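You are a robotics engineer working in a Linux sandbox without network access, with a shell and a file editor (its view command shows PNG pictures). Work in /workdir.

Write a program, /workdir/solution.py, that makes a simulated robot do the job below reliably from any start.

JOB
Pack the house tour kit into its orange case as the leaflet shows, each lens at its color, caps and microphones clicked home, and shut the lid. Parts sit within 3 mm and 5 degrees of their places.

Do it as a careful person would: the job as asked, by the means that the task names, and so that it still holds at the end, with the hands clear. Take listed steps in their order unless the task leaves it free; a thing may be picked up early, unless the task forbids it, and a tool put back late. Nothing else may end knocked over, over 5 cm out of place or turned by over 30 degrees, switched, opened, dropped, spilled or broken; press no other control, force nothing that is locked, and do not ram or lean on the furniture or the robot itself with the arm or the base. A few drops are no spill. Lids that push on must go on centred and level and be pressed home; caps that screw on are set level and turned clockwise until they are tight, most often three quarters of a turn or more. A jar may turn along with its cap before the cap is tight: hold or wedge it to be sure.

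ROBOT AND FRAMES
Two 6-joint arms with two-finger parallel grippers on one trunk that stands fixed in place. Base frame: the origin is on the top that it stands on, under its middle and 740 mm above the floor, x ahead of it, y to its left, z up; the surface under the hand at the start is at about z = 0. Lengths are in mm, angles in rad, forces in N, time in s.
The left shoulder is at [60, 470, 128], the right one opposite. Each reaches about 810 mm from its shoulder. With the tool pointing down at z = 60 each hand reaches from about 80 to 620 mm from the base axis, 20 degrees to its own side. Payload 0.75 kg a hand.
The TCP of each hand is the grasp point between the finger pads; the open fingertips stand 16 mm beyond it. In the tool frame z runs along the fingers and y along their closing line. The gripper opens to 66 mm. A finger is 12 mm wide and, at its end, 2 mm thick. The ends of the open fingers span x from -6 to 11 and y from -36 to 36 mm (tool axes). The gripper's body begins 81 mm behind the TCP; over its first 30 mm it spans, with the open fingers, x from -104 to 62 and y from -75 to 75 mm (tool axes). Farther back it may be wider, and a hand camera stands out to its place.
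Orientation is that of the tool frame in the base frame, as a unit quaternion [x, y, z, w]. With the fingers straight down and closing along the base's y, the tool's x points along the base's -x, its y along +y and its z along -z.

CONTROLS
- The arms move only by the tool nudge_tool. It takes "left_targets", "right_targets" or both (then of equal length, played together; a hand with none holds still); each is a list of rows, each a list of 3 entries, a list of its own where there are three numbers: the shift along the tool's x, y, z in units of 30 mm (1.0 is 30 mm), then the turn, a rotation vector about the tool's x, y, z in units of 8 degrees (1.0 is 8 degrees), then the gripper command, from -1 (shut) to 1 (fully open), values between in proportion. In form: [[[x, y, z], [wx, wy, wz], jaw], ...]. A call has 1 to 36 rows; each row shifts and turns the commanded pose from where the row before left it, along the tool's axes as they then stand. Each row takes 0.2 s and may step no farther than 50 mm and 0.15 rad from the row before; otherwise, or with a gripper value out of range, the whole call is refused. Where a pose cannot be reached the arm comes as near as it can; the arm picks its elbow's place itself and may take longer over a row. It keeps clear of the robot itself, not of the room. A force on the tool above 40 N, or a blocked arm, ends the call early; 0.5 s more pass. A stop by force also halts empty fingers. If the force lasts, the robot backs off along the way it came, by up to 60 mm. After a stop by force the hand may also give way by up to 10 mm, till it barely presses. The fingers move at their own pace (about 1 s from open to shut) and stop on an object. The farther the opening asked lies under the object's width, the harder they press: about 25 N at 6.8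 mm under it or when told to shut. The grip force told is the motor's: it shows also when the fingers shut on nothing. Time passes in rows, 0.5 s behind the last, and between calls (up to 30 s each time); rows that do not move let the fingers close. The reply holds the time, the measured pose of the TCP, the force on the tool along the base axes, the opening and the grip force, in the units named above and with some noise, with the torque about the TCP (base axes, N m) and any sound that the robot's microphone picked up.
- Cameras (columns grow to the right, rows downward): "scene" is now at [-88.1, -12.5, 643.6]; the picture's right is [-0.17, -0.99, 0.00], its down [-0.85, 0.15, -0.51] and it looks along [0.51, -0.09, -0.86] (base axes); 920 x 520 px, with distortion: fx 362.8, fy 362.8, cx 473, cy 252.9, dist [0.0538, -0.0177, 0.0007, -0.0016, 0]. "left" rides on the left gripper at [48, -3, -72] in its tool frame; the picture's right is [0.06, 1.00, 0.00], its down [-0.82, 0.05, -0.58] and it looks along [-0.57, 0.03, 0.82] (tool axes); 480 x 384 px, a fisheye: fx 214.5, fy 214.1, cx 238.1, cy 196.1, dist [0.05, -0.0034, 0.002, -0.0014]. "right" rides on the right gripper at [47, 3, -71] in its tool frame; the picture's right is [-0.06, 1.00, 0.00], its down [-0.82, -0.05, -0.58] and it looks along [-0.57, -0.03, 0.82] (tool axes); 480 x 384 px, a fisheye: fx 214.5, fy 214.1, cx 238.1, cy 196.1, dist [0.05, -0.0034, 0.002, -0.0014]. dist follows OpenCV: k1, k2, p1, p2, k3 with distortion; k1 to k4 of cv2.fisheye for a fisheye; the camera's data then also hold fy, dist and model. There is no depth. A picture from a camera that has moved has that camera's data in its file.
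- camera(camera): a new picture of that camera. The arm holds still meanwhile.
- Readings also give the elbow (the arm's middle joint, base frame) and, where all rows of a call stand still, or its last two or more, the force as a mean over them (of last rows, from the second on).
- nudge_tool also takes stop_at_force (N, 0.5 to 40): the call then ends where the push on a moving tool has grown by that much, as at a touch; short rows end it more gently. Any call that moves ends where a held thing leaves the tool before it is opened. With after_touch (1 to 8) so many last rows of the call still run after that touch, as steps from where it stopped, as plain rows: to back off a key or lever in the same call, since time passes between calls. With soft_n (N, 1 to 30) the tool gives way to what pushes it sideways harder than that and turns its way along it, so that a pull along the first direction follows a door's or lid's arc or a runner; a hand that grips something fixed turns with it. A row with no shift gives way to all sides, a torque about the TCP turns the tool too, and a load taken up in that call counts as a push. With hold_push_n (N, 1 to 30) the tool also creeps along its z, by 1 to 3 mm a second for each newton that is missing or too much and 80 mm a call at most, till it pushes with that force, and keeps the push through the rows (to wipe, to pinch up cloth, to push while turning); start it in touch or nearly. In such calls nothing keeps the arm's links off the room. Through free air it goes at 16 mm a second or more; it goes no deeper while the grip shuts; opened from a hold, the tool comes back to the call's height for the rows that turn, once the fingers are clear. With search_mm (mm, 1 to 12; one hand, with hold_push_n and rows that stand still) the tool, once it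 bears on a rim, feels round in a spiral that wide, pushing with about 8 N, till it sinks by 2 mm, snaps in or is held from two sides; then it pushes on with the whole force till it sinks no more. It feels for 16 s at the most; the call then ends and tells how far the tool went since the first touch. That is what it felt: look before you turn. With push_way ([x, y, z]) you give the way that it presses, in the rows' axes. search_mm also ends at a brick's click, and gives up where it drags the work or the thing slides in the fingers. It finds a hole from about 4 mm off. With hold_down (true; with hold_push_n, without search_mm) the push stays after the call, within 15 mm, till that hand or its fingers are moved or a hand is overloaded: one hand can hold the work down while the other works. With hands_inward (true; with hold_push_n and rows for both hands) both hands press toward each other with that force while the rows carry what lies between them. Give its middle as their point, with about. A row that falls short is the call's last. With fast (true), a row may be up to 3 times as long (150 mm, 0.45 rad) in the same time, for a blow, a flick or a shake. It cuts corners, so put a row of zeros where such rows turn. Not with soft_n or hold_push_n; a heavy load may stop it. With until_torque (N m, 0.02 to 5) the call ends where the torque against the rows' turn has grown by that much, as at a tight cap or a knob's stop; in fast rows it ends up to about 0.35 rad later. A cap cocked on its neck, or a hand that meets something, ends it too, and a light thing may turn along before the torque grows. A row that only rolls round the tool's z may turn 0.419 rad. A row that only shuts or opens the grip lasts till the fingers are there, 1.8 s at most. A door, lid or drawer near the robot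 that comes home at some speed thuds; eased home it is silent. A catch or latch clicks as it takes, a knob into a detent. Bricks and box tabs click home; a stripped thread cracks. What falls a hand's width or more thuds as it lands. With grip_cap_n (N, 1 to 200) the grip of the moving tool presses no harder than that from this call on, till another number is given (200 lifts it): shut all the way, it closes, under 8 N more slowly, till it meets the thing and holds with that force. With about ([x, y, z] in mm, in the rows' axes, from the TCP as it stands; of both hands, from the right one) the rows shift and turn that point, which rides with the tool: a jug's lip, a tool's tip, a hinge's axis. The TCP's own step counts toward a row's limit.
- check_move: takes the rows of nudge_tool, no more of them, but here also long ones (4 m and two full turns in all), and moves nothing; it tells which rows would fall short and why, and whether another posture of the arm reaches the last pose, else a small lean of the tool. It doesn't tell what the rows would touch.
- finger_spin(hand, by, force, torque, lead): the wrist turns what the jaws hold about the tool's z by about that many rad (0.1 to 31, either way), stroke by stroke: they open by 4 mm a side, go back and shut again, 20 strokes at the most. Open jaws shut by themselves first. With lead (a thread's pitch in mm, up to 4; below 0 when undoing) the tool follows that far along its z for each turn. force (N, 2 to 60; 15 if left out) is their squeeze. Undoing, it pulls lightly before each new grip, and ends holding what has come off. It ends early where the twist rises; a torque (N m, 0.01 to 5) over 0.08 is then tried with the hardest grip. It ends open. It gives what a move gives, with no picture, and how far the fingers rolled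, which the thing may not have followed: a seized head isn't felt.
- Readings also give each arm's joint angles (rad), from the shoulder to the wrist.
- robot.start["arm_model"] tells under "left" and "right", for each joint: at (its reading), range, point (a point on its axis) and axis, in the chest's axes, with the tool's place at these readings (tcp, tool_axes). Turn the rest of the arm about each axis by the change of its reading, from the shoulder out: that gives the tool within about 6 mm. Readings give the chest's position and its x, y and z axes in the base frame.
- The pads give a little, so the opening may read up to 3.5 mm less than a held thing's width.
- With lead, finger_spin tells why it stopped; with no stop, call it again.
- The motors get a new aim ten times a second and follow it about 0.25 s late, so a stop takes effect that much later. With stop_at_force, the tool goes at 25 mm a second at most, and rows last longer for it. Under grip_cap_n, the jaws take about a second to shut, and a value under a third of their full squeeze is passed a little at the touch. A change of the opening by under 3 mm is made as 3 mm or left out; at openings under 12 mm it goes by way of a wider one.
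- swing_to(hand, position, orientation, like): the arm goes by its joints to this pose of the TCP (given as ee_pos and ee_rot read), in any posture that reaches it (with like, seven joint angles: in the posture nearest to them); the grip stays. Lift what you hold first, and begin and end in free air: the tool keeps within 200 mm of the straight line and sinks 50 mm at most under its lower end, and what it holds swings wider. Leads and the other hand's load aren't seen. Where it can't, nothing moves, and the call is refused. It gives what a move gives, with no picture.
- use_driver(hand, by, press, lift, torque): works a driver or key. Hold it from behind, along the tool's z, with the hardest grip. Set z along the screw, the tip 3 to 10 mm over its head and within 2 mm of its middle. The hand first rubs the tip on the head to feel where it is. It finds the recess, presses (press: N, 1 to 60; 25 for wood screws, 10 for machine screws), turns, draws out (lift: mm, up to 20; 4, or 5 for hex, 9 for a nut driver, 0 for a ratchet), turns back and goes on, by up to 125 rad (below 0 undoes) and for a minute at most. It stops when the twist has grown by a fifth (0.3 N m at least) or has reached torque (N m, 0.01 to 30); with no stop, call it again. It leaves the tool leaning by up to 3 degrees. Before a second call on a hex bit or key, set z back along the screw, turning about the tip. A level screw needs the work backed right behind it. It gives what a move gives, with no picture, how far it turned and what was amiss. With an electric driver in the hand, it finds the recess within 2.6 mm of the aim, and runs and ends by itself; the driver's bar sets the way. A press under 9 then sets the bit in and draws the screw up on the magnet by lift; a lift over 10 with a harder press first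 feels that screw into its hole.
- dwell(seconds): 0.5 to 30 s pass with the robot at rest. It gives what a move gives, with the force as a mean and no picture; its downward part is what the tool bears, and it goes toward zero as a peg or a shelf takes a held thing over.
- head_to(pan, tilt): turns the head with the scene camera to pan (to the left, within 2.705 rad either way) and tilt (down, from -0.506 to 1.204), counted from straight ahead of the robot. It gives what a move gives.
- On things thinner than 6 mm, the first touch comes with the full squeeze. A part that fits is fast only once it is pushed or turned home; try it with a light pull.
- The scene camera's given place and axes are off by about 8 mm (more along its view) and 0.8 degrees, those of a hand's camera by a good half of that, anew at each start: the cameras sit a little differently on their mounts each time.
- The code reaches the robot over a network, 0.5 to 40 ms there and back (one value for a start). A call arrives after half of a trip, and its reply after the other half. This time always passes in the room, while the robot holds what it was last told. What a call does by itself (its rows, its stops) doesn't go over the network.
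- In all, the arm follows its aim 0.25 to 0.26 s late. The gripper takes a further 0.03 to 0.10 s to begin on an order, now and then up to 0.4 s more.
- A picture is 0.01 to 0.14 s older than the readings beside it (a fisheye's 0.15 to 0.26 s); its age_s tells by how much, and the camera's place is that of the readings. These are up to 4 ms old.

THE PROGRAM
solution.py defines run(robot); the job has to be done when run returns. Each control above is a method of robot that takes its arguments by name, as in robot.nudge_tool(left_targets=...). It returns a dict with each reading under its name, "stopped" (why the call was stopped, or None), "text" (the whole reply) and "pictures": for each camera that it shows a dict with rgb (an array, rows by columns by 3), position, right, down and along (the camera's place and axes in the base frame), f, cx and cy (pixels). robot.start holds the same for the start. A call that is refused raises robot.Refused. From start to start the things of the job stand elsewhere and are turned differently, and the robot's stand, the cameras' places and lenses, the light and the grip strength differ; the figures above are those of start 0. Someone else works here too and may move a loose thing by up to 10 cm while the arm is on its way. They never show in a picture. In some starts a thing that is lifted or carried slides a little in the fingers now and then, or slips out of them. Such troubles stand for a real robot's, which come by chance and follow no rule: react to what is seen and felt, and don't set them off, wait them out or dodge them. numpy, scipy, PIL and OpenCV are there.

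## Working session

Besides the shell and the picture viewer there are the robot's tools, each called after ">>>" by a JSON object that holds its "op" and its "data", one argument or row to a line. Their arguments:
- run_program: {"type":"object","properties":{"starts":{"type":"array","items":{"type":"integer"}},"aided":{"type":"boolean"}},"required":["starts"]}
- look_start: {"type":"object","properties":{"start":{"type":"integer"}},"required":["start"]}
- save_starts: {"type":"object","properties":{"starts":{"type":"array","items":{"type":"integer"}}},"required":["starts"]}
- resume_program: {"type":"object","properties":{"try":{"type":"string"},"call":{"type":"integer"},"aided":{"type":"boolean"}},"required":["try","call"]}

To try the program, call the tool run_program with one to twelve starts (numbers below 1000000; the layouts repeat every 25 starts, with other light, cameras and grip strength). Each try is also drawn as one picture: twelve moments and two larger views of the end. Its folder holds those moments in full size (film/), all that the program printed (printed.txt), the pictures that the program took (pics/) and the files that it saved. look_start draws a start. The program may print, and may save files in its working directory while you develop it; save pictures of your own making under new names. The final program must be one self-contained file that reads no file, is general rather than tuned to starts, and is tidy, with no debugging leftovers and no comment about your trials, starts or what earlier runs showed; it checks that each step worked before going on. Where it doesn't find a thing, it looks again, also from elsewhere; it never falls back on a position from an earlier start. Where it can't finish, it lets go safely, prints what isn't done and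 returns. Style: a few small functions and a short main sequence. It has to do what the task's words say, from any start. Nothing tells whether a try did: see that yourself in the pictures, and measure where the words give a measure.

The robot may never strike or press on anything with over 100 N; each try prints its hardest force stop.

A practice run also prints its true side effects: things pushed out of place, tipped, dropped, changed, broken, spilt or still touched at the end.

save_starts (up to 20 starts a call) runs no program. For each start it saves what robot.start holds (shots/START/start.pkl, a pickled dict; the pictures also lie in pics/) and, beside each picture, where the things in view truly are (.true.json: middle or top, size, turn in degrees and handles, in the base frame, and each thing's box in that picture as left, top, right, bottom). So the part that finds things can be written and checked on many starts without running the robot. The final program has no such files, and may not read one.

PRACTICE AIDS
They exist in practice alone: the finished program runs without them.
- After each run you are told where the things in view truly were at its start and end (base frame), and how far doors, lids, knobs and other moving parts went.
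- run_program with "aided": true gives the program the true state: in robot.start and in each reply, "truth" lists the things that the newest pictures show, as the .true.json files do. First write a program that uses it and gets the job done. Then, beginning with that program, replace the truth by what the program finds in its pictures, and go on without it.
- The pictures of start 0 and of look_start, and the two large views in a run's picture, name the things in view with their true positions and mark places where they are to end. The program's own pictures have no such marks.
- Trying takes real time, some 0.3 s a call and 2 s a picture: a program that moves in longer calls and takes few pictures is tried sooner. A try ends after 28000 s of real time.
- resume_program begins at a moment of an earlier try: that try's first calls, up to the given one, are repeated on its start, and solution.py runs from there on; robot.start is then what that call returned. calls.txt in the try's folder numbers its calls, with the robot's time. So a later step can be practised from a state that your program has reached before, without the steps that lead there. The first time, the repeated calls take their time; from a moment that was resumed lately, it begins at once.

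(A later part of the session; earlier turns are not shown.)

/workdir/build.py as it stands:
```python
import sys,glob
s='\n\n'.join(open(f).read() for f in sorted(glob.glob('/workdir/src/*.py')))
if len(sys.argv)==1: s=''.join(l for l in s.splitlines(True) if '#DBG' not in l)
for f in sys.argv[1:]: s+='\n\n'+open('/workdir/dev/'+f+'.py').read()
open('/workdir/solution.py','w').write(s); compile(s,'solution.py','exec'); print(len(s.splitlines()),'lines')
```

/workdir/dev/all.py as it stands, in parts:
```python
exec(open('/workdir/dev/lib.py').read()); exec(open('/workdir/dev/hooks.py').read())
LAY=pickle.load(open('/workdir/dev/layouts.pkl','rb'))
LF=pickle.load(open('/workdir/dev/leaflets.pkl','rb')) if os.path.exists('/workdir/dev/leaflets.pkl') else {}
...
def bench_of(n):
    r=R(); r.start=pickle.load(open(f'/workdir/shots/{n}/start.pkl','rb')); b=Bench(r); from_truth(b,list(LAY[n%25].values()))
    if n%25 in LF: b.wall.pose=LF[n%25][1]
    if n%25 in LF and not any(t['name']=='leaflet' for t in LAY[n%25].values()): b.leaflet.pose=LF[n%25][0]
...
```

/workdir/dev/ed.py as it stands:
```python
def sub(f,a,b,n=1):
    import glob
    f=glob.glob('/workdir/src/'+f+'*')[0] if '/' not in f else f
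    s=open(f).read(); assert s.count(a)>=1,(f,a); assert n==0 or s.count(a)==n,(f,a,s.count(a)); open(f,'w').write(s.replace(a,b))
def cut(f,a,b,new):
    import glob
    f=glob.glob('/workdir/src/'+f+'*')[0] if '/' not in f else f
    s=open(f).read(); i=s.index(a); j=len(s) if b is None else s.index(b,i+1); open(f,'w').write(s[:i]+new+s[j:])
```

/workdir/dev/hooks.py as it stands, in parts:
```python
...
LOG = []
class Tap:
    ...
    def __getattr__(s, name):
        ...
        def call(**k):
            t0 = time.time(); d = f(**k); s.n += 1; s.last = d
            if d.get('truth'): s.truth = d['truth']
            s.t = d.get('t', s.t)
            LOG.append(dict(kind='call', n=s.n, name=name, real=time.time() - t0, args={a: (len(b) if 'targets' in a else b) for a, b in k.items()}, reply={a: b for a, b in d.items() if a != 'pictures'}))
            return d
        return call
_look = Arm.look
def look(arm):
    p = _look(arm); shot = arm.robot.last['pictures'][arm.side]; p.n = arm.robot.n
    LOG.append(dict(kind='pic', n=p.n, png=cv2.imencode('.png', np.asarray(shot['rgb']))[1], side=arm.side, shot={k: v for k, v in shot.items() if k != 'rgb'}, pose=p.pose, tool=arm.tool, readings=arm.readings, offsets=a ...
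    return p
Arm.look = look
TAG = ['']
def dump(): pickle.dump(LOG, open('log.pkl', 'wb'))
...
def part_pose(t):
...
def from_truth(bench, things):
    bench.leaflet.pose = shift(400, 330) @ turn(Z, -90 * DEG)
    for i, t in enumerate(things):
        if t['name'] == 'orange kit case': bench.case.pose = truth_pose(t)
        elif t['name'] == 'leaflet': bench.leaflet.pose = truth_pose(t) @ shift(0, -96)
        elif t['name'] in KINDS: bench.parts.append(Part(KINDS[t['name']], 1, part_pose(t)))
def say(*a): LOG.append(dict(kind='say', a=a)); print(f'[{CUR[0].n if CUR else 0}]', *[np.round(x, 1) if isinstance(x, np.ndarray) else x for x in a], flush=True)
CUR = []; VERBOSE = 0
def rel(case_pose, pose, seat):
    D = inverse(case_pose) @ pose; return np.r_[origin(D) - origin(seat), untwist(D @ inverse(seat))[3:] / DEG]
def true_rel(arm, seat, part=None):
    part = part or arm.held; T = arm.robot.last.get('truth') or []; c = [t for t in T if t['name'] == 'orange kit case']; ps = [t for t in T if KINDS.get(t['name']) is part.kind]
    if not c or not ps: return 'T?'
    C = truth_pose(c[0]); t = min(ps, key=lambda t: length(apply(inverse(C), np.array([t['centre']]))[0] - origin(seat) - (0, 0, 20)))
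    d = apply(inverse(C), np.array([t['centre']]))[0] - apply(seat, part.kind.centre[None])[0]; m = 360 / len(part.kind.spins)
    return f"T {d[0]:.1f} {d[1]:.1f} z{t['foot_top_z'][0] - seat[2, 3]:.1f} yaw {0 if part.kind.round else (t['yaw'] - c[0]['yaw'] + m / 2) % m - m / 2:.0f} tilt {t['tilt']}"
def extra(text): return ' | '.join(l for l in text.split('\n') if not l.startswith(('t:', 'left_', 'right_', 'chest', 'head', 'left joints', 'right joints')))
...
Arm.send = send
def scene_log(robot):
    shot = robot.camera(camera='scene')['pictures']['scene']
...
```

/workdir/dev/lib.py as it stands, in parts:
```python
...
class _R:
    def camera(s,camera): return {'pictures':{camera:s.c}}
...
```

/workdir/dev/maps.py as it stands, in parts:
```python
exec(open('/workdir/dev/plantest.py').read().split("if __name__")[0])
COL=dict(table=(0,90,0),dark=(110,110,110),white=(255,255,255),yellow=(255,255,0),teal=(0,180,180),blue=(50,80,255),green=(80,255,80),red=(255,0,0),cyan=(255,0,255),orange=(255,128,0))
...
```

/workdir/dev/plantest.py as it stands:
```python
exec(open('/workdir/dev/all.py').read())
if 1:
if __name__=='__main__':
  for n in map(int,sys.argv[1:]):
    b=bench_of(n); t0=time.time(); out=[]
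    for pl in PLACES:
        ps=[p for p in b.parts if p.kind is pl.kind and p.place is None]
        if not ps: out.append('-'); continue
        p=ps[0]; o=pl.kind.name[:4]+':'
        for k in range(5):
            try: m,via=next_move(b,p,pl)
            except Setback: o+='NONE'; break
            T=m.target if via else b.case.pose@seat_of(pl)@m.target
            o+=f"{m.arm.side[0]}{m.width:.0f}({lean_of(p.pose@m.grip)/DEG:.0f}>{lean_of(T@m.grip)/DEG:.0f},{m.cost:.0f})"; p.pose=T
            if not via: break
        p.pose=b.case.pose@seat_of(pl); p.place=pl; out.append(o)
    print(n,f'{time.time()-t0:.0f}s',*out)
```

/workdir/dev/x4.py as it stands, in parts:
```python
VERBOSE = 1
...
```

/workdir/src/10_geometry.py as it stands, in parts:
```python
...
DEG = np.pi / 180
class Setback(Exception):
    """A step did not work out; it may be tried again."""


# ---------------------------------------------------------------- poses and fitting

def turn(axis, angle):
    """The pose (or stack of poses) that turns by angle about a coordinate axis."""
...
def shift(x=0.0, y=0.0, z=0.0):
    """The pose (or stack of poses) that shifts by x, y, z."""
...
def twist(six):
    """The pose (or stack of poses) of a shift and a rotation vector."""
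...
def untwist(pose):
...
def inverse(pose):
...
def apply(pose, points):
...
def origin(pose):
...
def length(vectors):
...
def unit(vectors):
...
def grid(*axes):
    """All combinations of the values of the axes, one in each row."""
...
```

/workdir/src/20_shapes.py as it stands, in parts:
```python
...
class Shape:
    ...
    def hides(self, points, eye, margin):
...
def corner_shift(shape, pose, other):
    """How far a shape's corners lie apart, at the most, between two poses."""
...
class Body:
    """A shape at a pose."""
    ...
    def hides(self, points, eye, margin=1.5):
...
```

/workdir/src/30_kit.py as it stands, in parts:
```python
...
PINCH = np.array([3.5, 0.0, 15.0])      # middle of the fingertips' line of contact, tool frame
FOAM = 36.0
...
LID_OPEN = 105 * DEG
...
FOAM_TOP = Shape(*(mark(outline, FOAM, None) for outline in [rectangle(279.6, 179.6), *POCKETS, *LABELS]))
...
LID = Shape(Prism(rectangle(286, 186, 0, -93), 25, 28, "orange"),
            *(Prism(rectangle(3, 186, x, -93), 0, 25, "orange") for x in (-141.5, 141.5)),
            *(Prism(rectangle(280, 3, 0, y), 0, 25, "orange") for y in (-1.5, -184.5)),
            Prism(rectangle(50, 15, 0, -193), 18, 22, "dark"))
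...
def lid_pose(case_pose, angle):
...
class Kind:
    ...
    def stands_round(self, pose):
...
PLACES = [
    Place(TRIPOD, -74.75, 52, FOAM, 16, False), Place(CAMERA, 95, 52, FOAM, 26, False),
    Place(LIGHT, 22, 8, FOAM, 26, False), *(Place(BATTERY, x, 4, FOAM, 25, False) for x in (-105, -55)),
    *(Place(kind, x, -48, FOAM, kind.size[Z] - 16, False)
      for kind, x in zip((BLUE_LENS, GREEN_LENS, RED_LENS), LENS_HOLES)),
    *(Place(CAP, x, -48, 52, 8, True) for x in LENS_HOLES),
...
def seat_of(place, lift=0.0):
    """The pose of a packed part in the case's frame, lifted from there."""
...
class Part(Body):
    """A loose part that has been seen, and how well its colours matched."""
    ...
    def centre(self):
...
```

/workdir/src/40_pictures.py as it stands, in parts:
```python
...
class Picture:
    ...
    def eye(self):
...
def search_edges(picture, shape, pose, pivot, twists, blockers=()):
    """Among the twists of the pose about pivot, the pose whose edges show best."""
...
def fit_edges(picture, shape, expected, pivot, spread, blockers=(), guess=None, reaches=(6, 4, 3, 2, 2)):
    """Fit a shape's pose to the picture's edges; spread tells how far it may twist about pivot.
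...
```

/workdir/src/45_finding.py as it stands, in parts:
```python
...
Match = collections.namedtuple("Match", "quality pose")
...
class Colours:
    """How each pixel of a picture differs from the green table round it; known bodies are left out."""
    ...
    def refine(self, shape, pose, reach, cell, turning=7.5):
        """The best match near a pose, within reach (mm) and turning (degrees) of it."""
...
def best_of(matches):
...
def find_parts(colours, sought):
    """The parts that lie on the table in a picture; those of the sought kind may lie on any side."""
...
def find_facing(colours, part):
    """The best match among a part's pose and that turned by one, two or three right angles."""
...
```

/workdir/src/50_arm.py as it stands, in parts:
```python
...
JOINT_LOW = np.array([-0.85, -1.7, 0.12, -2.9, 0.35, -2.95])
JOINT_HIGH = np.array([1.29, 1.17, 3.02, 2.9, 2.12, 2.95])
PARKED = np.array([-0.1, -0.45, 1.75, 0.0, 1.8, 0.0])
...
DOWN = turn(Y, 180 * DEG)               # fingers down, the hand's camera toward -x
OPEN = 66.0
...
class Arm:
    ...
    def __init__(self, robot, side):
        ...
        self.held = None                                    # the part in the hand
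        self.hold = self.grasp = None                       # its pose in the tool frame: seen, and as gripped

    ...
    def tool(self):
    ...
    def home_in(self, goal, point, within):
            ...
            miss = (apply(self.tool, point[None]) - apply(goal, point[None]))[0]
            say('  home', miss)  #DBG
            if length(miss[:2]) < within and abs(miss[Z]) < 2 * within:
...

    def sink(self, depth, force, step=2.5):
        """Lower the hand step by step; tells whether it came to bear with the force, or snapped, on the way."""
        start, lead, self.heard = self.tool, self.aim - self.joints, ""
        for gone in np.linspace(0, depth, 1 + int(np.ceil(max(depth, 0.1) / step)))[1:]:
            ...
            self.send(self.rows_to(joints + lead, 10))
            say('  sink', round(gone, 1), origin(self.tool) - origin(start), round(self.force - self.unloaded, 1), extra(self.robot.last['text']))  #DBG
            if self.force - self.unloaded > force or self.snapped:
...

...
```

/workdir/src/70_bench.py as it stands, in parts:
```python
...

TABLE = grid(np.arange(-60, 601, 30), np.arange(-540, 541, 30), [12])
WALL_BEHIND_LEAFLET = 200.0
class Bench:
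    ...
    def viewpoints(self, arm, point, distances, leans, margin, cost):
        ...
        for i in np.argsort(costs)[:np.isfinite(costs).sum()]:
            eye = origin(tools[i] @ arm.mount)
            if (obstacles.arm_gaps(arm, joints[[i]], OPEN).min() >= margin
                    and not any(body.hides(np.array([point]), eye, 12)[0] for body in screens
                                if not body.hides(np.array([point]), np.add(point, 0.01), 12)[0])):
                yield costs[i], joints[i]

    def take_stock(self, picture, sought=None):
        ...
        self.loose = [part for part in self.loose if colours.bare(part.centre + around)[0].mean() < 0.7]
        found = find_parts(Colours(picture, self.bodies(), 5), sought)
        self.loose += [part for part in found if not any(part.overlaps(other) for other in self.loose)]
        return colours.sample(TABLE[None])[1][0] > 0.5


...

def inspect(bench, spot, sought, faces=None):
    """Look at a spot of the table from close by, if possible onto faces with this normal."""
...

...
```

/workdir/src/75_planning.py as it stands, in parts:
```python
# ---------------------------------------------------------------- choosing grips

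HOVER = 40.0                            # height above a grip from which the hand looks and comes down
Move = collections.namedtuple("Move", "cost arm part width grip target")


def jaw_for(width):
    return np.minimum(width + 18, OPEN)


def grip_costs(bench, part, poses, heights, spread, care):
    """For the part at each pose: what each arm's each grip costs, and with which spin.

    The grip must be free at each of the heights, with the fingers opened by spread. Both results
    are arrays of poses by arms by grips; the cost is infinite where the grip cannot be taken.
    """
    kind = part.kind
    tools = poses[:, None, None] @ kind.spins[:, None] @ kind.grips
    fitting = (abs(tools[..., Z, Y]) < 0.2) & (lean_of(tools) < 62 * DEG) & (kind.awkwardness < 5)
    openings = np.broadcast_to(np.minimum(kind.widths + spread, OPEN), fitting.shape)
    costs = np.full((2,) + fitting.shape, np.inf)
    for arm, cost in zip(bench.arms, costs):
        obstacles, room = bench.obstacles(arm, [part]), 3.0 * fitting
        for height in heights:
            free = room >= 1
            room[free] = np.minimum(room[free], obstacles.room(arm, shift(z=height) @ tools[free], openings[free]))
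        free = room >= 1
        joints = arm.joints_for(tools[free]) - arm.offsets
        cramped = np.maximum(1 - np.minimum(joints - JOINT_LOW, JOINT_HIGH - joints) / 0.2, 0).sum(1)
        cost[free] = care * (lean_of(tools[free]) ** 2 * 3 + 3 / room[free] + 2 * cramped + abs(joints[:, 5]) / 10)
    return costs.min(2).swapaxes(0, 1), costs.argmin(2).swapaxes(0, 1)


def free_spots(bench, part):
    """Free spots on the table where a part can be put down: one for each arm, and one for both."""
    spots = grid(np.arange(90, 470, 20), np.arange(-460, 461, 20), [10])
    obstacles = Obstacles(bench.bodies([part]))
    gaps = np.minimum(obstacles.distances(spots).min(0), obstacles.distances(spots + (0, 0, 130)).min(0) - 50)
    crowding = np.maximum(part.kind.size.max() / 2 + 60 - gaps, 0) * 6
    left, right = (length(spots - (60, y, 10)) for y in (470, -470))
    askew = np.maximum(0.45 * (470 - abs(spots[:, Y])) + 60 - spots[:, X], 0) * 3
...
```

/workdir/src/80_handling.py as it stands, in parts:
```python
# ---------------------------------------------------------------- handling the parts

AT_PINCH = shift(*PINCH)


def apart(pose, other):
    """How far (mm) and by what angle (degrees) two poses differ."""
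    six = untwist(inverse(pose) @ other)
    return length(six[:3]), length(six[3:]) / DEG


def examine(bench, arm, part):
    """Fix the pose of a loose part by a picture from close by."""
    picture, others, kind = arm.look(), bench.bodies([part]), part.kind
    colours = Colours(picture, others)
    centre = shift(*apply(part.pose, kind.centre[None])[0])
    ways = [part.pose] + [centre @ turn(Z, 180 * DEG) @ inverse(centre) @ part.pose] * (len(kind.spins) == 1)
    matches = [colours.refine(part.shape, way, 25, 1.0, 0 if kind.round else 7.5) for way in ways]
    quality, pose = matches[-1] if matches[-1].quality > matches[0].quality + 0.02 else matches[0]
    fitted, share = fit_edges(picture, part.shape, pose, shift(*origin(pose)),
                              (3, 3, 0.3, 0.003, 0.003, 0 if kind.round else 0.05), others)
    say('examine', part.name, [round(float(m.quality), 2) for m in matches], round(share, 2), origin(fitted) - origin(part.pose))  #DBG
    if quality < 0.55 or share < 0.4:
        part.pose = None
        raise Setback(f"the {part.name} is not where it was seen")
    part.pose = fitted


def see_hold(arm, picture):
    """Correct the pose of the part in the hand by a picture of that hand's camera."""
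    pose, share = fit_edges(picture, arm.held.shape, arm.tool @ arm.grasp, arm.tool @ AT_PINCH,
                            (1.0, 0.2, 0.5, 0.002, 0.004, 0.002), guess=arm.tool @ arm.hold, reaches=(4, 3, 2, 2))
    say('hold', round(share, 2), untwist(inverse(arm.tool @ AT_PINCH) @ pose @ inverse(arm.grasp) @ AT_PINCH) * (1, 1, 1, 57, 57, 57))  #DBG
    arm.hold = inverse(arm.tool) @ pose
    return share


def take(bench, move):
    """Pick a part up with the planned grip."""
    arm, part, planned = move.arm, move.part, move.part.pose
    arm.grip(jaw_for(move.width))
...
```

```bash
cd /workdir; cat > /tmp/e.py <<'E'
exec(open('/workdir/dev/ed.py').read())
cut('70','''            eye = origin(tools[i] @ arm.mount)''','''                yield costs''','''            eye = origin(tools[i] @ arm.mount)
            if (not any(body.hides(np.array([point]), eye, 9)[0] for body in screens)
                    and obstacles.arm_gaps(arm, joints[[i]], OPEN).min() >= margin):
''')
cut('70','def inspect',None,'''def look_at(bench, spot, facing):
    """A picture of a spot of the table from close by, onto faces with this normal; None if there is no view."""
    choices = []
    for arm in bench.arms:
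        def cost(tools, joints):
            aslant = np.maximum(0.45 - abs(unit(origin(tools @ arm.mount) - spot) @ facing), 0)
            return (effort(arm.joints, joints) / 4 + 150 * lean_of(tools) + 2 * length(origin(tools) - spot)
                    + 1500 * aslant + 20 * np.maximum(85 - tools[:, Z, 3], 0))

        views = bench.viewpoints(arm, spot, (85, 125, 180, 250), (0, 20, 40, 60), 22, cost)
        choices += [(*view, arm) for view in itertools.islice(views, 1)]
    if choices:
        _, joints, arm = min(choices, key=lambda choice: choice[0])
        bench.travel(arm, joints)
        return arm.look()


def inspect(bench, sighting, sought):
    """Look at a part that was sighted: at what it really is, where it lies and which way it faces."""
    spot, facing = sighting.centre, np.eye(3)[Z] if sighting.kind.round else sighting.pose[:3, Y]
    picture = look_at(bench, spot, facing)
    sighting.checked = True
    if picture:
        bench.loose.remove(sighting)
        bench.take_stock(picture, sought)
        for part in bench.loose:
            if length(part.centre - spot) < 35:
                part.quality, part.pose = find_facing(Colours(picture, bench.bodies([part])), part)
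                part.checked = part.kind.round or abs(part.pose[:3, Y] @ facing) > 0.7
                say('inspected', part.name, round(part.quality, 2), true_err(part))  #DBG


def search(bench, sought):
    """Look at the spot, or the sighting, where a part of a kind is most likely to have been overlooked."""
    doubt = bench.doubt * (Obstacles(bench.bodies()).distances(TABLE).min(0) > 10)
    doubt = (length(TABLE[:, None] - TABLE) < 70) @ doubt * (doubt > 0)
    unchecked = [part for part in bench.loose if not part.checked]
    if unchecked and doubt.max() < 2.5:
        return inspect(bench, min(unchecked, key=lambda part: part.quality), sought)
    spot = TABLE[doubt.argmax()]
    bench.doubt[length(TABLE - spot) < 35] = 0
    picture = look_at(bench, spot, np.eye(3)[Z])
    say('search', spot, doubt.max(), bool(picture))  #DBG
    if picture:
        bench.doubt[bench.take_stock(picture, sought) & (length(TABLE - spot) < 150)] = 0


def find(bench, kind):
    """A loose part of a kind, seen from close by; looks again, and from elsewhere, until one is found."""
    surveyed = False
    for _ in range(50):
        sightings = [part for part in bench.loose if part.kind is kind]
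        if sightings:
            part = max(sightings, key=lambda part: (part.checked, part.quality))
            if part.checked:
                return part
            inspect(bench, part, kind)
        elif surveyed:
            search(bench, kind)
        else:
            survey(bench, kind)
            surveyed = True
    raise Missing(f"no {kind.name} is to be found")
''')
sub('70','''        found = find_parts(Colours(picture, self.bodies(), 5), sought)
''','''        found = find_parts(Colours(picture, self.bodies(), 5), sought)
        say('stock', len(self.loose), [(p.name, round(float(p.quality), 2), true_err(p)) for p in found])  #DBG
''')
sub('70','TABLE = grid(np.arange(-60, 601, 30), np.arange(-540, 541, 30), [12])','TABLE = grid(np.arange(-60, 631, 30), np.arange(-540, 541, 30), [12])')
sub('10','''    """A step did not work out; it may be tried again."""
''','''    """A step did not work out; it may be tried again."""


class Missing(Exception):
    """A part cannot be found anywhere."""
''')
open('/workdir/src/75_planning.py','w').write('''# ---------------------------------------------------------------- choosing grips

HOVER = 40.0                            # height above a grip from which the hand looks and comes down
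SPREAD = 12.0                           # how much wider than a part the fingers open
# The grip is the tool's pose in the part's frame. The target is the part's pose on the table or,
# if the move packs it, in its seat.
Move = collections.namedtuple("Move", "arm part width grip target packs")


def tool_costs(bench, arm, tools, openings, heights, without=()):
    """What it costs to have the tool at each pose, and at the heights above it; inf where it cannot be."""
    obstacles, room = bench.obstacles(arm, without), np.full(len(tools), 3.0)
    for height in heights:
        free = room > 0.25
        room[free] = np.minimum(room[free], obstacles.room(arm, shift(z=height) @ tools[free],
                                                           np.broadcast_to(openings, len(tools))[free]))
    joints = arm.joints_for(tools) - arm.offsets
    cramped = np.maximum(1 - np.minimum(joints - JOINT_LOW, JOINT_HIGH - joints) / 0.2, 0).sum(1)
    costs = lean_of(tools) ** 2 * 3 + 3 / room.clip(0.25) + 8 * (1 - room).clip(0) + 2 * cramped + abs(joints[:, 5]) / 10
    return np.where(room > 0.25, costs, np.inf)


def grip_costs(bench, part, poses, heights):
    """For the part at each pose: what each arm's each grip costs, and with which spin.

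    Both results are arrays of poses by arms by grips.
    """
    kind = part.kind
    tools = poses[:, None, None] @ kind.spins[:, None] @ kind.grips
    fitting = (abs(tools[..., Z, Y]) < 0.2) & (lean_of(tools) < 62 * DEG) & (kind.awkwardness < 5)
    openings = np.broadcast_to(np.minimum(kind.widths + SPREAD, OPEN), fitting.shape)
    costs = np.full((2,) + fitting.shape, np.inf)
    for arm, cost in zip(bench.arms, costs):
        cost[fitting] = tool_costs(bench, arm, tools[fitting], openings[fitting], heights, [part])
    return costs.min(2).swapaxes(0, 1), costs.argmin(2).swapaxes(0, 1)


def free_spots(bench, part):
    """Free spots on the table where a part can be put down: one for each arm, and one for both."""
    spots = grid(np.arange(90, 470, 20), np.arange(-460, 461, 20), [10])
    obstacles = Obstacles(bench.bodies([part]))
    gaps = np.minimum(obstacles.distances(spots).min(0), obstacles.distances(spots + (0, 0, 130)).min(0) - 50)
    unseen = (length(spots[:, None] - TABLE[bench.doubt > 0.5]) < 50).any(1)
    crowding = np.maximum(part.kind.size.max() / 2 + 60 - gaps, 0) * 6 + 300 * unseen
    left, right = (length(spots - (60, y, 10)) for y in (470, -470))
    askew = np.maximum(0.45 * (470 - abs(spots[:, Y])) + 60 - spots[:, X], 0) * 3
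    wishes = abs(left - 340) + abs(spots[:, Y] - 300), abs(right - 340) + abs(spots[:, Y] + 300), np.maximum(left, right)
    return np.array([spots[(crowding + askew + wish).argmin(), :2] for wish in wishes])


def table_stops(bench, part):
    """Poses in which a part can be put down, and how unsteady it would be in each."""
    kind, yaws = part.kind, turn(Z, np.arange(0, 360, 45) * DEG)
    stops = (shift(*free_spots(bench, part).T)[:, None, None] @ yaws[:, None] @ kind.rests).reshape(-1, 4, 4)
    rolls = kind.round & (abs(stops[:, Z, Z]) < 0.9)
    return stops, (apply(stops, kind.middle[None])[:, 0, Z] / kind.size.min()) ** 2 / 2 + 6 * rolls


def next_move(bench, part, place):
    """The first move of the cheapest way to pack a part, by way of the table where that is needed."""
    kind = part.kind
    poses = np.array([part.pose, bench.case.pose @ seat_of(place, 4)])
    here, here_spins = grip_costs(bench, part, poses[:1], (0, HOVER))
    onward, spins = grip_costs(bench, part, poses[1:], (0, place.depth, place.depth + 26))
    onward *= 2
    total = here + onward + kind.awkwardness
    if total.min() > 14:
        stops, unsteadiness = table_stops(bench, part)
        at_stops, stop_spins = grip_costs(bench, part, stops, (0, HOVER))
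        at_stops += 2 + unsteadiness[:, None, None]
        cheapest = onward[0]
        for _ in range(3):
            from_stops = at_stops + (at_stops + cheapest + kind.awkwardness).min((1, 2), keepdims=True)
            cheapest = np.minimum(cheapest, from_stops.min(0))
        total = here + np.vstack([onward, from_stops]) + kind.awkwardness
        poses, spins = np.vstack([poses, stops]), np.vstack([spins, stop_spins])
    if np.isinf(total.min()):
        raise Setback(f"no grip brings the {part.name} to its place")
    target, arm, grip = np.unravel_index(total.argmin(), total.shape)
    spin = kind.spins[here_spins[0, arm, grip]]
    pose = (poses[1 + target] if target else seat_of(place)) @ kind.spins[spins[target, arm, grip]] @ inverse(spin)
    return Move(bench.arms[arm], part, kind.widths[grip], spin @ kind.grips[grip], pose, target == 0)
''')
open('/workdir/src/80_handling.py','w').write('''# ---------------------------------------------------------------- handling the parts

AT_PINCH = shift(*PINCH)
# Where a part is offered to its place, try by try, in mm along the case's axes.
OFFERS = [(0, 0), (0, 0), (1.3, 0), (-1.3, 0), (0, 1.3), (0, -1.3), (1.6, 1.6), (-1.6, -1.6), (1.6, -1.6), (-1.6, 1.6)]


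def examine(bench, arm, part):
    """Fix the pose of a loose part by a picture from just above it."""
    picture, others = arm.look(), bench.bodies([part])
    turning = not part.kind.stands_round(part.pose)
    quality, pose = Colours(picture, others).refine(part.shape, part.pose, 20, 1.0, 7.5 * turning)
    pose, share = fit_edges(picture, part.shape, pose, shift(*apply(pose, part.kind.centre[None])[0]),
                            (3, 3, 0.3, 0.003, 0.003, 0.05 * turning), others)
    moved, part.pose = corner_shift(part.shape, pose, part.pose), pose
    say('examine', round(quality, 2), round(share, 2), round(moved, 1), true_err(part))  #DBG
    if quality < 0.6 or share < 0.4 or moved > 12:
        raise Setback(f"the {part.name} is not where it was seen")


def see_hold(arm, picture):
    """Correct the pose of the part in the hand by a picture of that hand's camera."""
    shape, pinch, last = arm.held.shape, arm.tool @ AT_PINCH, arm.tool @ arm.hold
    if arm.opening < arm.held_width - 4:
        raise Setback(f"the {arm.held.name} has slipped out")
    slipping = (5, 0.3, 5, 0.005, 0.2, 0.01)
    pose, share = fit_edges(picture, shape, last, pinch, slipping, reaches=(4, 3, 2, 2))
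    if share < 0.65:
        steps = np.arange(-14, 15, 1.5)
        guess = search_edges(picture, shape, last, pinch, grid(steps, [0], steps, [0], np.arange(-36, 37, 4) * DEG, [0]))
        other = fit_edges(picture, shape, guess, pinch, slipping, reaches=(4, 3, 2, 2))
        pose, share = other if other[1] > share + 0.08 else (pose, share)
    kept, kept_share = fit_edges(picture, shape, arm.tool @ arm.grasp, pinch, (1.0, 0.2, 0.5, 0.002, 0.004, 0.002),
                                 guess=pose, reaches=(3, 2, 2))
    if corner_shift(shape, pose, kept) > 1.8 and share > kept_share + 0.03:
        say('slipped', round(share, 2), round(kept_share, 2), untwist(inverse(pinch) @ pose @ inverse(arm.grasp) @ AT_PINCH) * (1, 1, 1, 57, 57, 57))  #DBG
        arm.grasp, kept = inverse(arm.tool) @ pose, pose
    arm.hold = inverse(arm.tool) @ kept
    say('  hold', round(share, 2), round(kept_share, 2), untwist(inverse(pinch) @ kept @ inverse(arm.grasp) @ AT_PINCH) * (1, 1, 1, 57, 57, 57))  #DBG


def see_case(bench, arm, picture):
    """Correct the case's pose by a picture of a hand's camera."""
    blockers = [bench.lid, *bench.packed] + ([Body("held", arm.held.shape, arm.tool @ arm.hold)] if arm.held else [])
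    known = bench.case.pose
    level = shift(*origin(known)[:2]) @ turn(Z, np.arctan2(known[Y, X], known[X, X]))
    pivot, best = shift(*origin(arm.tool)[:2], FOAM), Match(0, known)
    for reach in (0, 12, 36):
        steps = np.linspace(-reach, reach, 2 * reach // 3 + 1)
        twists = grid(steps, steps, [0], [0], [0], np.linspace(-reach, reach, reach // 6 * 2 + 1) * DEG / 3)
        guess = search_edges(picture, FOAM_TOP, known, pivot, twists, blockers)
        pose, share = fit_edges(picture, FOAM_TOP, level, pivot, (30, 30, 3, 0.005, 0.005, 0.2), blockers, guess)
        say('  case', reach, round(share, 2), origin(pose) - origin(known))  #DBG
        best = best_of([best, Match(share, pose)])
        if best.quality > 0.72:
            break
    if best.quality < 0.5:
        raise Setback("the case is not where it was seen")
    bench.case.pose = best.pose


def take(bench, move):
    """Pick a part up with the planned grip."""
    arm, part = move.arm, move.part
    arm.grip(move.width + SPREAD)
    bench.travel(arm, arm.joints_for(shift(z=HOVER) @ part.pose @ move.grip))
    part.checked = False
    examine(bench, arm, part)
    goal = part.pose @ move.grip
    above = min(apply(part.pose, part.shape.corners)[:, Z].max() + 7 - (goal @ AT_PINCH)[Z, 3], HOVER - 15)
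    arm.home_in(shift(z=above) @ goal, PINCH, 1.2)
    arm.sink(arm.tool[Z, 3] - goal[Z, 3], 7, 4.5)
    off = untwist(inverse(arm.tool @ AT_PINCH) @ goal @ AT_PINCH)
    width = arm.grip(0) if length(off[:3]) < 5 else 0
    say('grip', move.width, width, off * (1, 1, 1, 57, 57, 57))  #DBG
    if not -5 < width - move.width < 2:
        let_go(arm, move.width + SPREAD)
        raise Setback(f"the grip missed the {part.name}")
    bench.loose.remove(part)
    arm.held, arm.held_width = part, width
    arm.hold = arm.grasp = AT_PINCH @ twist(off * (1, 0, 1, 0, 1, 0)) @ inverse(move.grip @ AT_PINCH)
    arm.slide(shift(z=HOVER) @ arm.tool)
    see_hold(arm, arm.look())


def let_go(arm, opening):
    """Open the fingers and lift the hand."""
    arm.held = None
    arm.grip(opening)
    arm.slide(shift(z=HOVER) @ arm.tool)


def put_down(bench, arm, target):
    """Set the part in the hand on the table."""
    part = arm.held
    bench.travel(arm, arm.joints_for(shift(z=HOVER) @ target @ inverse(arm.hold)))
    see_hold(arm, arm.look())
    arm.home_in(shift(z=6) @ target @ inverse(arm.hold), origin(arm.hold), 3.0)
    arm.sink(14, 3.5, 1.5)
    say('put down', (arm.tool @ arm.hold)[:3, 3] - origin(target))  #DBG
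    part.pose, part.checked = target, True
    bench.loose.append(part)
    let_go(arm, arm.held_width + SPREAD + 3)


def set_aside(bench, arm):
    """Put the part in the hand down wherever the hand can."""
    part = arm.held
    stops, unsteadiness = table_stops(bench, part)
    if part.kind.round:
        stops, unsteadiness = (stops[:, None] @ part.kind.spins).reshape(-1, 4, 4), np.repeat(unsteadiness, 24)
    costs = unsteadiness + tool_costs(bench, arm, stops @ inverse(arm.hold), arm.opening + SPREAD, (4, HOVER))
    if np.isinf(costs.min()):
        raise Setback(f"there is nowhere to put the {part.name}")
    put_down(bench, arm, stops[costs.argmin()])
    part.checked = False


def line_up(bench, arm, place):
    """Look at the part in the hand and at the case; gives how far over the rim the foot's highest corner is."""
    picture = arm.look()
    see_hold(arm, picture)
    see_case(bench, arm, picture)
    foot = arm.held.shape.corners[arm.held.shape.corners[:, Z] < 0.1]
    return apply(inverse(bench.case.pose) @ arm.tool @ arm.hold, foot)[:, Z].max() - place.rim


def insert(bench, arm, place, seat):
    """Put the part in the hand into its place; tells whether it went all the way home."""
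    def over_rim(height, x=0.0, y=0.0):
        return bench.case.pose @ shift(x, y, place.depth + height) @ seat @ inverse(arm.hold)

    def below(goal):
        return arm.tool[Z, 3] - goal[Z, 3]

    bench.travel(arm, arm.joints_for(over_rim(30)), 20)
    line_up(bench, arm, place)
    for offer in OFFERS:
        if tool_costs(bench, arm, over_rim(0)[None], arm.opening, (0, 18))[0] == np.inf:
            break
        arm.slide(over_rim(18, *offer))
        line_up(bench, arm, place)
        arm.home_in(over_rim(3.5, *offer), origin(arm.hold), 0.6)
        say('OFFER', offer, rel(bench.case.pose, arm.tool @ arm.hold, seat) - (0, 0, place.depth, 0, 0, 0), true_rel(arm, seat))  #DBG
        arm.heard = ""
        arm.sink(below(over_rim(-5)), 6, 2.0)
        if arm.snapped or line_up(bench, arm, place) < -2:
            say('IN', rel(bench.case.pose, arm.tool @ arm.hold, seat) - (0, 0, place.depth, 0, 0, 0), true_rel(arm, seat))  #DBG
            if not arm.snapped:
                arm.sink(below(over_rim(-place.depth)) + (6 if place.clicks else 1), 16 if place.clicks else 9)
            left, snapped = below(over_rim(-place.depth)), arm.snapped
            say('BOTTOM', round(left, 1), snapped)  #DBG
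            if snapped or left < max(place.depth - 7, 4):
                let_go(arm, arm.held_width + SPREAD)
                return snapped if place.clicks else left < 3
        say('MISSED', rel(bench.case.pose, arm.tool @ arm.hold, seat) - (0, 0, place.depth, 0, 0, 0), true_rel(arm, seat))  #DBG
        arm.slide(shift(z=-below(over_rim(18))) @ arm.tool)
    raise Setback(f"the {place.kind.name} does not go in")


def press_home(bench, place):
    """Push a part down with the shut fingertips; tells whether it is home."""
    top = bench.case.pose @ seat_of(place, place.kind.size[Z]) @ shift(z=1.5)
    tools = shift(*origin(top)) @ leaning_hands((0, 10, 20, 30, 40)) @ inverse(AT_PINCH)
    costs = np.array([tool_costs(bench, arm, tools, 0, (8, HOVER)) for arm in bench.arms])
    if np.isinf(costs.min()):
        raise Setback(f"no hand can press the {place.kind.name} home")
    which, best = np.unravel_index(costs.argmin(), costs.shape)
    arm, goal = bench.arms[which], inverse(bench.case.pose) @ tools[best]
    bench.travel(arm, arm.joints_for(shift(z=HOVER) @ bench.case.pose @ goal), 20)
    see_case(bench, arm, arm.look())
    arm.grip(0)
    goal = bench.case.pose @ goal
    arm.home_in(shift(z=place.depth + 3) @ goal, PINCH, 1.2)
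    arm.heard = ""
    arm.sink(place.depth + 14, 30 if place.clicks else 8, 1.5)
    left, snapped = arm.tool[Z, 3] - goal[Z, 3], arm.snapped
    say('PRESSED', round(left, 1), snapped)  #DBG
    arm.slide(shift(z=HOVER) @ arm.tool)
    return snapped or left < 2.5


def sits_in(bench, arm, place):
    """Whether a picture of a hand's camera shows a part in a place."""
    picture, seat = arm.look(), bench.case.pose @ seat_of(place)
    pose, share = fit_edges(picture, place.kind.shape, seat, seat, (1, 1, 2, 0.01, 0.01, 0.01),
                            [bench.case, bench.lid, *bench.packed], reaches=(4, 3, 2))
    say('SITS', round(share, 2), origin(inverse(seat) @ pose), true_rel(arm, seat_of(place), Part(place.kind, 1, seat)))  #DBG
    return share > 0.4
''')
open('/workdir/src/85_lid.py','w').write('''# ---------------------------------------------------------------- the lid

TAB = shift(0, -196, 20)                # in the lid's frame; the fingers pinch it from both ends
TAB_PIVOT = shift(3.5, 0, 10)           # the point of the tool frame that stays on the tab


def lid_sweep(bench, angles):
    """The arm and its tool's poses that best carry the tab through the lid's angles, its lean changing evenly."""
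    leans = np.arange(-75, 76, 7.5) * DEG
    first, last, spin = grid(leans, leans, np.array([90, -90]) * DEG).T
    tabs = origin(lid_pose(bench.case.pose, angles) @ TAB)
    hands = bench.case.pose @ turn(X, np.linspace(first, last, len(angles))) @ turn(Z, spin) @ DOWN
    hands[..., :3, 3] = tabs[:, None]
    tools, costs, resting = hands @ inverse(TAB_PIVOT), np.zeros((2, len(spin))), bench.lid_angle
    for i, bench.lid_angle in enumerate(angles):
        for arm, cost in zip(bench.arms, costs):
            heights = (0, 30) if i in (0, len(angles) - 1) else (0,)
            free = np.isfinite(cost)
            cost[free] = np.maximum(cost[free], tool_costs(bench, arm, tools[i, free], 62, heights))
    bench.lid_angle = resting
    costs += 2 * abs(last - first + angles[-1] - angles[0])
    if np.isinf(costs.min()):
        raise Setback("no hand can swing the lid")
    which, best = np.unravel_index(costs.argmin(), costs.shape)
    say('sweep', which, costs.min(), first[best] / DEG, last[best] / DEG)  #DBG
    return bench.arms[which], tools[:, best]


def shut_lid(bench):
    """Pinch the lid's tab, ease the lid down and press it shut."""
    angles = np.linspace(bench.lid_angle, 3 * DEG, 22)
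    arm, tools = lid_sweep(bench, angles)
    arm.grip(OPEN)
    bench.travel(arm, arm.joints_for(shift(z=30) @ tools[0]))
    lid = bench.lid.pose
    seen, share = fit_edges(arm.look(), LID, lid, lid @ TAB, (4, 4, 4, 0.01, 0.01, 0.01), reaches=(8, 6, 4, 3, 2))
    off = (origin(seen @ TAB) - origin(lid @ TAB)) * (share > 0.5)
    say('lid', share, off)  #DBG
    tools = shift(*np.outer(off, angles / angles[0])) @ tools
    arm.home_in(shift(z=10) @ tools[0], origin(TAB_PIVOT), 1.5)
    arm.sink(arm.tool[Z, 3] - tools[0, Z, 3], 6)
    width = arm.grip(0)
    say('tab', width)  #DBG
    arm.look()  #DBG
    if not 44 < width < 53:
        let_go(arm, OPEN)
        raise Setback("the grip missed the lid's tab")
    for stretch in np.array_split(tools[1:], 3):
        arm.follow(arm_joints(arm.sign, stretch), 10.0, rest=1)
        say('lid', origin(arm.tool) - origin(stretch[-1]), arm.opening, extra(arm.heard[-600:]))  #DBG
        arm.look()  #DBG
    bench.lid_angle, arm.heard = 0.0, ""
    arm.sink(22, 14, 2.0)
    say('lid end', origin(inverse(bench.case.pose) @ arm.tool @ TAB_PIVOT), arm.opening)  #DBG
    let_go(arm, OPEN)
''')
open('/workdir/src/90_main.py','w').write('''# ---------------------------------------------------------------- the job

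def recover(bench):
    """After a setback: bring the hands into free air, and put down what they hold."""
    for arm in bench.arms:
        if effort(arm.joints, PARKED) > 90:
            arm.follow([arm.joints - (0, 0.03, 0.03, 0, 0, 0)])
            arm.reset_aim()
        if arm.held and arm.grip(0) < arm.held_width - 4:
            arm.held = None
        if arm.held:
            survey(bench, None)
            set_aside(bench, arm)


def persist(bench, step, *arguments, tries=6):
    """Do a step, again after each setback; tells whether it got done."""
    for attempt in range(tries):
        try:
            if attempt:
                recover(bench)
            step(bench, *arguments)
            return True
        except (Setback, bench.robot.Refused) as setback:
            print(f"Setback: {setback}")
    return False


def pack(bench, place):
    """Bring a part to its place, changing the grip or the hand on the table where that is needed."""
    for _ in range(5):
        move = next_move(bench, find(bench, place.kind), place)
        say('MOVE', place.kind.name, move.arm.side, move.width, 'packs' if move.packs else 'via', round(lean_of(move.part.pose @ move.grip) / DEG), bench.robot.t)  #DBG
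        take(bench, move)
        if move.packs:
            break
        put_down(bench, move.arm, move.target)
    else:
        raise Setback(f"the {place.kind.name} was only moved about")
    home = insert(bench, move.arm, place, move.target)
    if not sits_in(bench, move.arm, place):
        raise Setback(f"the {place.kind.name} does not sit in its place")
    bench.filled.append(place)
    if not home and not any(press_home(bench, place) for _ in range(2)):
        print(f"The {place.kind.name} could not be pressed home.")


def run(robot):
    bench = Bench(robot)
    if not persist(bench, get_ready, tries=3):
        return print("Nothing is packed: the case could not be made out.")
    for place in PLACES:
        try:
            if not persist(bench, pack, place):
                print(f"Not done: a {place.kind.name} is not packed.")
        except Missing as missing:
            print(f"Not done: {missing}.")
    persist(bench, shut_lid, tries=3)
    for arm in bench.arms:
        bench.park(arm)
''')
sub('50','''        start, lead, self.heard = self.tool, self.aim - self.joints, ""''','''        start, lead = self.tool, self.aim - self.joints''')
sub('50','''        self.hold = self.grasp = None ''','''        self.held_width = OPEN                              # the opening when it was gripped
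        self.hold = self.grasp = None ''')
sub('50',"say('  home', miss)  #DBG","say('   home', miss)  #DBG")
sub('50',"say('  sink',","say('   sink',")

h='/workdir/dev/hooks.py'
s=open(h).read().replace('KINDS','TKINDS').replace("bench.parts.append","bench.loose.append"); open(h,'w').write(s)
sub(h,"    bench.leaflet.pose = shift(400, 330) @ turn(Z, -90 * DEG)\n","    bench.leaflet.pose = shift(400, 330) @ turn(Z, -90 * DEG); bench.doubt[:] = 0\n")
sub(h,"            if d.get('truth'): s.truth = d['truth']\n","""            if d.get('truth'): s.truth = d['truth']
            if name == 'camera' and k['camera'] == 'scene':
                shot = d['pictures']['scene']; LOG.append(dict(kind='scene', n=s.n, png=cv2.imencode('.png', np.asarray(shot['rgb']))[1], shot={k: v for k, v in shot.items() if k != 'rgb'}, truth=d.get('truth')))
            if s.n % 100 == 0: dump()
""")
sub(h,"def say(*a): LOG.append(dict(kind='say', a=a)); print(f'[{CUR[0].n if CUR else 0}]', *[np.round(x, 1) if isinstance(x, np.ndarray) else x for x in a], flush=True)",
"""def say(*a):
    line = f'[{CUR[0].n if CUR else 0}] ' + ' '.join(str(np.round(x, 1) if isinstance(x, np.ndarray) else round(float(x), 2) if isinstance(x, (float, np.floating)) else x) for x in a)
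    if CUR: open('say.txt', 'a').write(line + '\\n')
    elif VERBOSE: print(line)
def true_err(part):
    T = [t for t in (CUR[0].truth if CUR and CUR[0].truth else []) if t['name'] in TKINDS]
    if not T: return ''
    t = min(T, key=lambda t: length(np.array(t['centre']) - part.centre)); d = part.centre - t['centre']; m = 360 / len(part.kind.spins); D = part.pose @ inverse(part_pose(t))
    return f"E{'' if TKINDS[t['name']] is part.kind else '!' + t['name']} {d[0]:.0f} {d[1]:.0f} {d[2]:.0f} y{0 if part.kind.round else (np.arctan2(D[1, 0], D[0, 0]) / DEG + m / 2) % m - m / 2:.0f}" + (' TILT' if D[2, 2] < .9 else '')""")
cut(h,'def scene_log',None,'''_run = run
def run(robot):
    global print
    robot = Tap(robot); CUR.append(robot); t0 = time.time(); real = print
    def print(*a, **k): say('PRINT', *a); real(*a, **k)
    try: _run(robot)
    except Exception: say(traceback.format_exc()); real(traceback.format_exc()[-400:])
    real(robot.n, 'calls', round(robot.t), 's', round(time.time() - t0), 'real', round(time.process_time()), 'cpu'); dump()
''')
sub(h,"tag=TAG[0], truth=","tag=sys._getframe(1).f_code.co_name, held=arm.held and arm.held.name, hold=arm.hold, grasp=arm.grasp, state=state(), truth=")
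sub(h,"TAG = ['']","""BENCH = []
_init = Bench.__init__
def _binit(b, robot): _init(b, robot); BENCH[:] = [b]
Bench.__init__ = _binit
def state():
    b = BENCH[0]; return dict(case=b.case.pose, leaflet=b.leaflet.pose, wall=b.wall.pose, lid=b.lid_angle, loose=[(p.name, p.quality, p.pose, p.checked) for p in b.loose], filled=[PLACES.index(p) for p in b.filled], scene=b.scene_camera)""")
open('/workdir/dev/plantest.py','w').write('''exec(open('/workdir/dev/all.py').read())
for n in map(int,sys.argv[1:]) if sys.argv[1:] else range(25):
    b=bench_of(n); out=''; t0=time.time()
    for pl in PLACES:
        ps=[p for p in b.loose if p.kind is pl.kind]
        if ps:
            p=ps[0]; out+=' '+p.name[:3]+':'
            try:
                for k in range(5):
                    m=next_move(b,p,pl); end=b.case.pose@m.target if m.packs else m.target; a=m.arm
                    out+=f'{a.side[0].upper()}{lean_of(p.pose@m.grip)/DEG:.0f}>{lean_of(end@m.grip)/DEG:.0f}'
                    a.opening=m.width+12
                    for T,held in ((shift(z=HOVER)@p.pose@m.grip,None),(shift(z=HOVER if not m.packs else pl.depth+30)@end@m.grip,p)):
                        a.held=held; a.hold=inverse(m.grip); o=b.arms[a is b.arms[0]]; o.readings=PARKED.copy(); g=a.joints_for(T)
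                        try: find_way(a,g,b.obstacles(a,[held]),20)
                        except Setback: out+='(NOWAY)'
                        a.readings=g
                    a.held=None; p.pose=end
                    if m.packs: break
            except Setback as e: out+='FAIL'
            b.loose.remove(p)
        b.filled.append(pl)
    try:
        a,T=lid_sweep(b,np.linspace(LID_OPEN,3*DEG,22)); out+=f' lid:{a.side[0]}{lean_of(T[0])/DEG:.0f}>{lean_of(T[-1])/DEG:.0f} dq{abs(np.diff(a.joints_for(T),axis=0)).max():.2f}'
    except Setback: out+=' lid:FAIL'
    print(n,out,round(time.time()-t0),flush=True)
''')
sub('/workdir/dev/all.py',"b.wall.pose=LF[n%25][1]","b.wall.pose=shift(12)@LF[n%25][1]")
E
python3 /tmp/e.py; python3 build.py hooks; export OMP_NUM_THREADS=1; (python3 dev/plantest.py $(seq 0 12) > /tmp/p1 2>&1 & python3 dev/plantest.py $(seq 13 24) > /tmp/p2 2>&1; wait); cat /tmp/p1 /tmp/p2
```

```text
1761 lines
0  tri:L0>0 cam:R0>0 lig:R0>0 bat:R15>15 bat:R30>30(NOWAY)(NOWAY) blu:L30>30 gre:L15>15 red:L15>15 cap:L15>15 cap:L15>15 cap:L15>15 cha:R15>15 mic:R30>30R45>45R15>15 mic:FAIL lid:r15>8 dq0.05 5
1  tri:L0>0 cam:R0>0 lig:R0>0 bat:R15>15 bat:R0>0 blu:L0>0 gre:L15>15 red:L15>15 cap:L15>15 cap:L0>0 cap:L0>0 mic:R30>60R0>0 mic:R0>0R45>45R0>0 lid:r45>0 dq0.04 4
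2  tri:L0>0 cam:R0>0 lig:R0>0R0>0 bat:R30>30R30>30 bat:R15>15 blu:L15>15 gre:L15>15 red:L15>15 cap:L0>0 cap:L0>0 cap:L15>15 cha:R45>45R0>0 mic:R0>0R45>45R15>15 mic:R0>0R45>45R0>0 lid:l37>0 dq0.05 9
3  tri:L15>15L0>0 cam:R30>30 lig:R0>0R15>15 bat:R15>15 bat:R0>0 blu:L15>15(NOWAY)(NOWAY) gre:L15>15 red:L15>15 cap:L45>45(NOWAY)(NOWAY)L0>0 cap:L30>30 cap:L15>15 cha:R15>15 mic:R45>45 mic:R45>45R45>45 lid:r68>75 dq0.14 8
4  tri:L0>0 cam:R30>30(NOWAY)R0>0 lig:R15>15 bat:R30>30 bat:R15>15 blu:L15>15 gre:L30>30 red:L45>45 cap:L15>15(NOWAY)(NOWAY) cap:L30>30 cap:L30>30 cha:R15>15 mic:R45>45R30>30 mic:R30>30R45>45R30>30 lid:FAIL 8
5  tri:L15>15R30>30 cam:R0>0(NOWAY) lig:R0>0 bat:R30>30 blu:L0>0 gre:L15>15 red:L0>0 cap:L0>0 cap:L0>0 cap:L0>0 cha:R15>15(NOWAY)(NOWAY) mic:R45>45R15>15 mic:R0>0R45>45R15>15 lid:l52>30 dq0.12 6
6  tri:L0>0 cam:R0>0 lig:R15>15 bat:R30>30 bat:R30>30 blu:L0>0 gre:L0>0 red:L15>15 cap:L0>0 cap:L0>0 cap:L0>0 cha:R0>0 mic:R45>45R15>15 mic:R45>45R0>0 lid:l37>0 dq0.04 4
7  tri:L0>0 cam:R0>0 lig:R0>0 bat:R30>30 bat:R15>15 blu:L15>15 gre:L0>0 red:L15>15 cap:L0>0 cap:L0>0 cap:L0>0 cha:R0>0 mic:R15>15R45>45R0>0 mic:R30>60R0>0 lid:l45>0 dq0.04 4
8  tri:L15>15 cam:R0>0 lig:R0>0 bat:R15>15 blu:L15>15 gre:L15>15 red:L15>15 cap:L0>0 cap:L0>0 cap:L15>15 cha:R15>15 mic:R45>45R0>0 mic:R45>45R0>0 lid:r23>0 dq0.05 4
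9  tri:L15>15 cam:FAIL lig:R0>0 bat:R15>15 bat:R15>15 blu:L15>15 gre:L15>15 red:L30>30 cap:L0>0 cap:L15>15 cap:L15>15 cha:R0>0 mic:R30>60R0>0 mic:R45>45R0>0 lid:r37>0 dq0.04 5
10  tri:L0>0 lig:R0>0 bat:R15>15 bat:R0>0 blu:L30>30 gre:L0>0 red:L15>15 cap:L0>0 cap:L0>0 cap:L0>0 cha:R0>0 mic:R30>60R0>0 mic:R45>45R0>0 lid:r45>15 dq0.05 3
11  tri:L0>0 cam:R0>0 lig:R15>15 bat:R45>45 bat:R30>30 blu:L0>0 gre:L0>0 red:L15>15 cap:L0>0 cap:L0>0 cap:L0>0 cha:L30>30 mic:R45>45R0>0 mic:R15>15R45>45R0>0 lid:l38>15 dq0.06 4
12  tri:L0>0 cam:R30>30R0>0 lig:R30>30 bat:R60>60R15>15 bat:R0>0 blu:L45>45 gre:L15>15 red:L30>30 cap:L15>15 cap:L15>15 cap:L15>15 cha:R0>0 mic:R45>45R45>45 mic:R45>45R0>0 lid:r30>8 dq0.05 6
13  tri:L0>0 cam:R0>0 lig:R0>0 bat:R30>30 bat:R15>15 blu:L15>15 gre:L30>30 red:L15>15 cap:L15>15 cap:L15>15 cap:L15>15 cha:R15>15 mic:R45>45R30>60 mic:R15>15R45>45R15>15 lid:FAIL 4
14  tri:L0>0 cam:R0>0 bat:R30>30 bat:R15>15 blu:L0>0 gre:L0>0 red:L15>15 cap:L0>0 cap:L0>0 cap:L0>0 cha:R0>0 mic:R45>45R0>0 mic:R15>15R45>45R0>0 lid:r45>0 dq0.05 4
15  tri:L0>0 cam:R0>0 lig:R0>0 bat:R30>30 bat:FAIL blu:L0>0 gre:L0>0 red:L15>15 cap:L0>0 cap:L0>0 cap:L0>0 cha:R0>0 mic:R45>45R0>0 mic:R30>60R0>0 lid:l52>8 dq0.04 4
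16  tri:L0>0(NOWAY) cam:R45>45R0>0 lig:R0>0 bat:R15>15 bat:R0>0 blu:L45>45 gre:L15>15 red:L30>30 cap:R15>15 cap:L15>15 cap:L30>30 cha:R0>0 mic:R15>15R45>45 mic:R45>45R45>45 lid:r23>0 dq0.06 4
17  tri:L0>0 cam:R0>0 lig:R0>0 bat:R15>15 blu:L0>0 gre:L0>0 red:L15>15 cap:L0>0 cap:L0>0 cap:L15>15 cha:R30>30 mic:R45>45 mic:R30>60R0>0 lid:r37>0 dq0.05 3
18  tri:L0>0 cam:R0>0 lig:R0>0 bat:R15>15 bat:R0>0 blu:L0>0 gre:L0>0 red:L15>15 cap:L0>0 cap:L0>0 cap:L0>0 cha:R15>15 mic:R0>0R45>45R0>0 mic:R45>45R45>45 lid:r45>0 dq0.04 4
19  tri:L15>15 cam:R30>30 lig:R15>15L30>30 bat:R30>30L30>30 bat:L15>15 blu:L30>30(NOWAY)(NOWAY) gre:L30>30(NOWAY)(NOWAY) red:L45>45 cap:L45>45(NOWAY)(NOWAY) cap:L30>30(NOWAY)(NOWAY) cap:L15>15 cha:R15>15 mic:R30>30R45>45 mic:R45>45R0>0 lid:l38>8 dq0.11 11
20  tri:L60>60L0>0 lig:R0>0 bat:R30>30 blu:L0>0 gre:L0>0 red:L0>0 cap:L0>0 cap:L0>0 cap:L0>0 cha:R15>15 mic:R45>45R0>0 mic:R45>45R0>0 lid:l37>0 dq0.05 4
21  tri:L0>0(NOWAY) cam:R0>0 lig:R0>0 bat:R15>15 bat:R15>15 blu:L15>15 gre:L30>30 red:L15>15 cap:L30>30 cap:L15>15 cap:L15>15 cha:R15>15 mic:R30>30R45>45R15>15 mic:R45>45R15>15 lid:FAIL 5
22  tri:L15>15(NOWAY) cam:R0>0 lig:R15>15 bat:R30>30 bat:R30>30 blu:L30>30(NOWAY)R30>30 gre:L30>30R15>15 red:L30>30(NOWAY)R15>15 cap:L45>45(NOWAY)R15>15 cap:L45>45R15>15 cap:L15>15 cha:R0>0 mic:R30>30R45>45 mic:R15>15R45>45R0>0 lid:r30>52 dq0.12 13
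23  tri:L0>0 cam:R15>15R0>0 lig:R15>15 bat:R15>15 bat:R0>0 blu:L0>0 gre:L0>0 red:L15>15 cap:L0>0 cap:L15>15 cap:L0>0 cha:R30>30 mic:R0>0R45>45R0>0 mic:R0>0R45>45R0>0 lid:r45>0 dq0.04 6
24  tri:L15>15(NOWAY) cam:R15>15 lig:R0>0 bat:R30>30 bat:R15>15 blu:L60>60L15>15 gre:L15>15 red:L45>45(NOWAY)(NOWAY)L15>15 cap:L45>45L15>15 cap:L15>15 cap:L15>15 cha:R0>0 mic:R45>45 mic:R45>45R0>0 lid:r45>37 dq0.11 12
```

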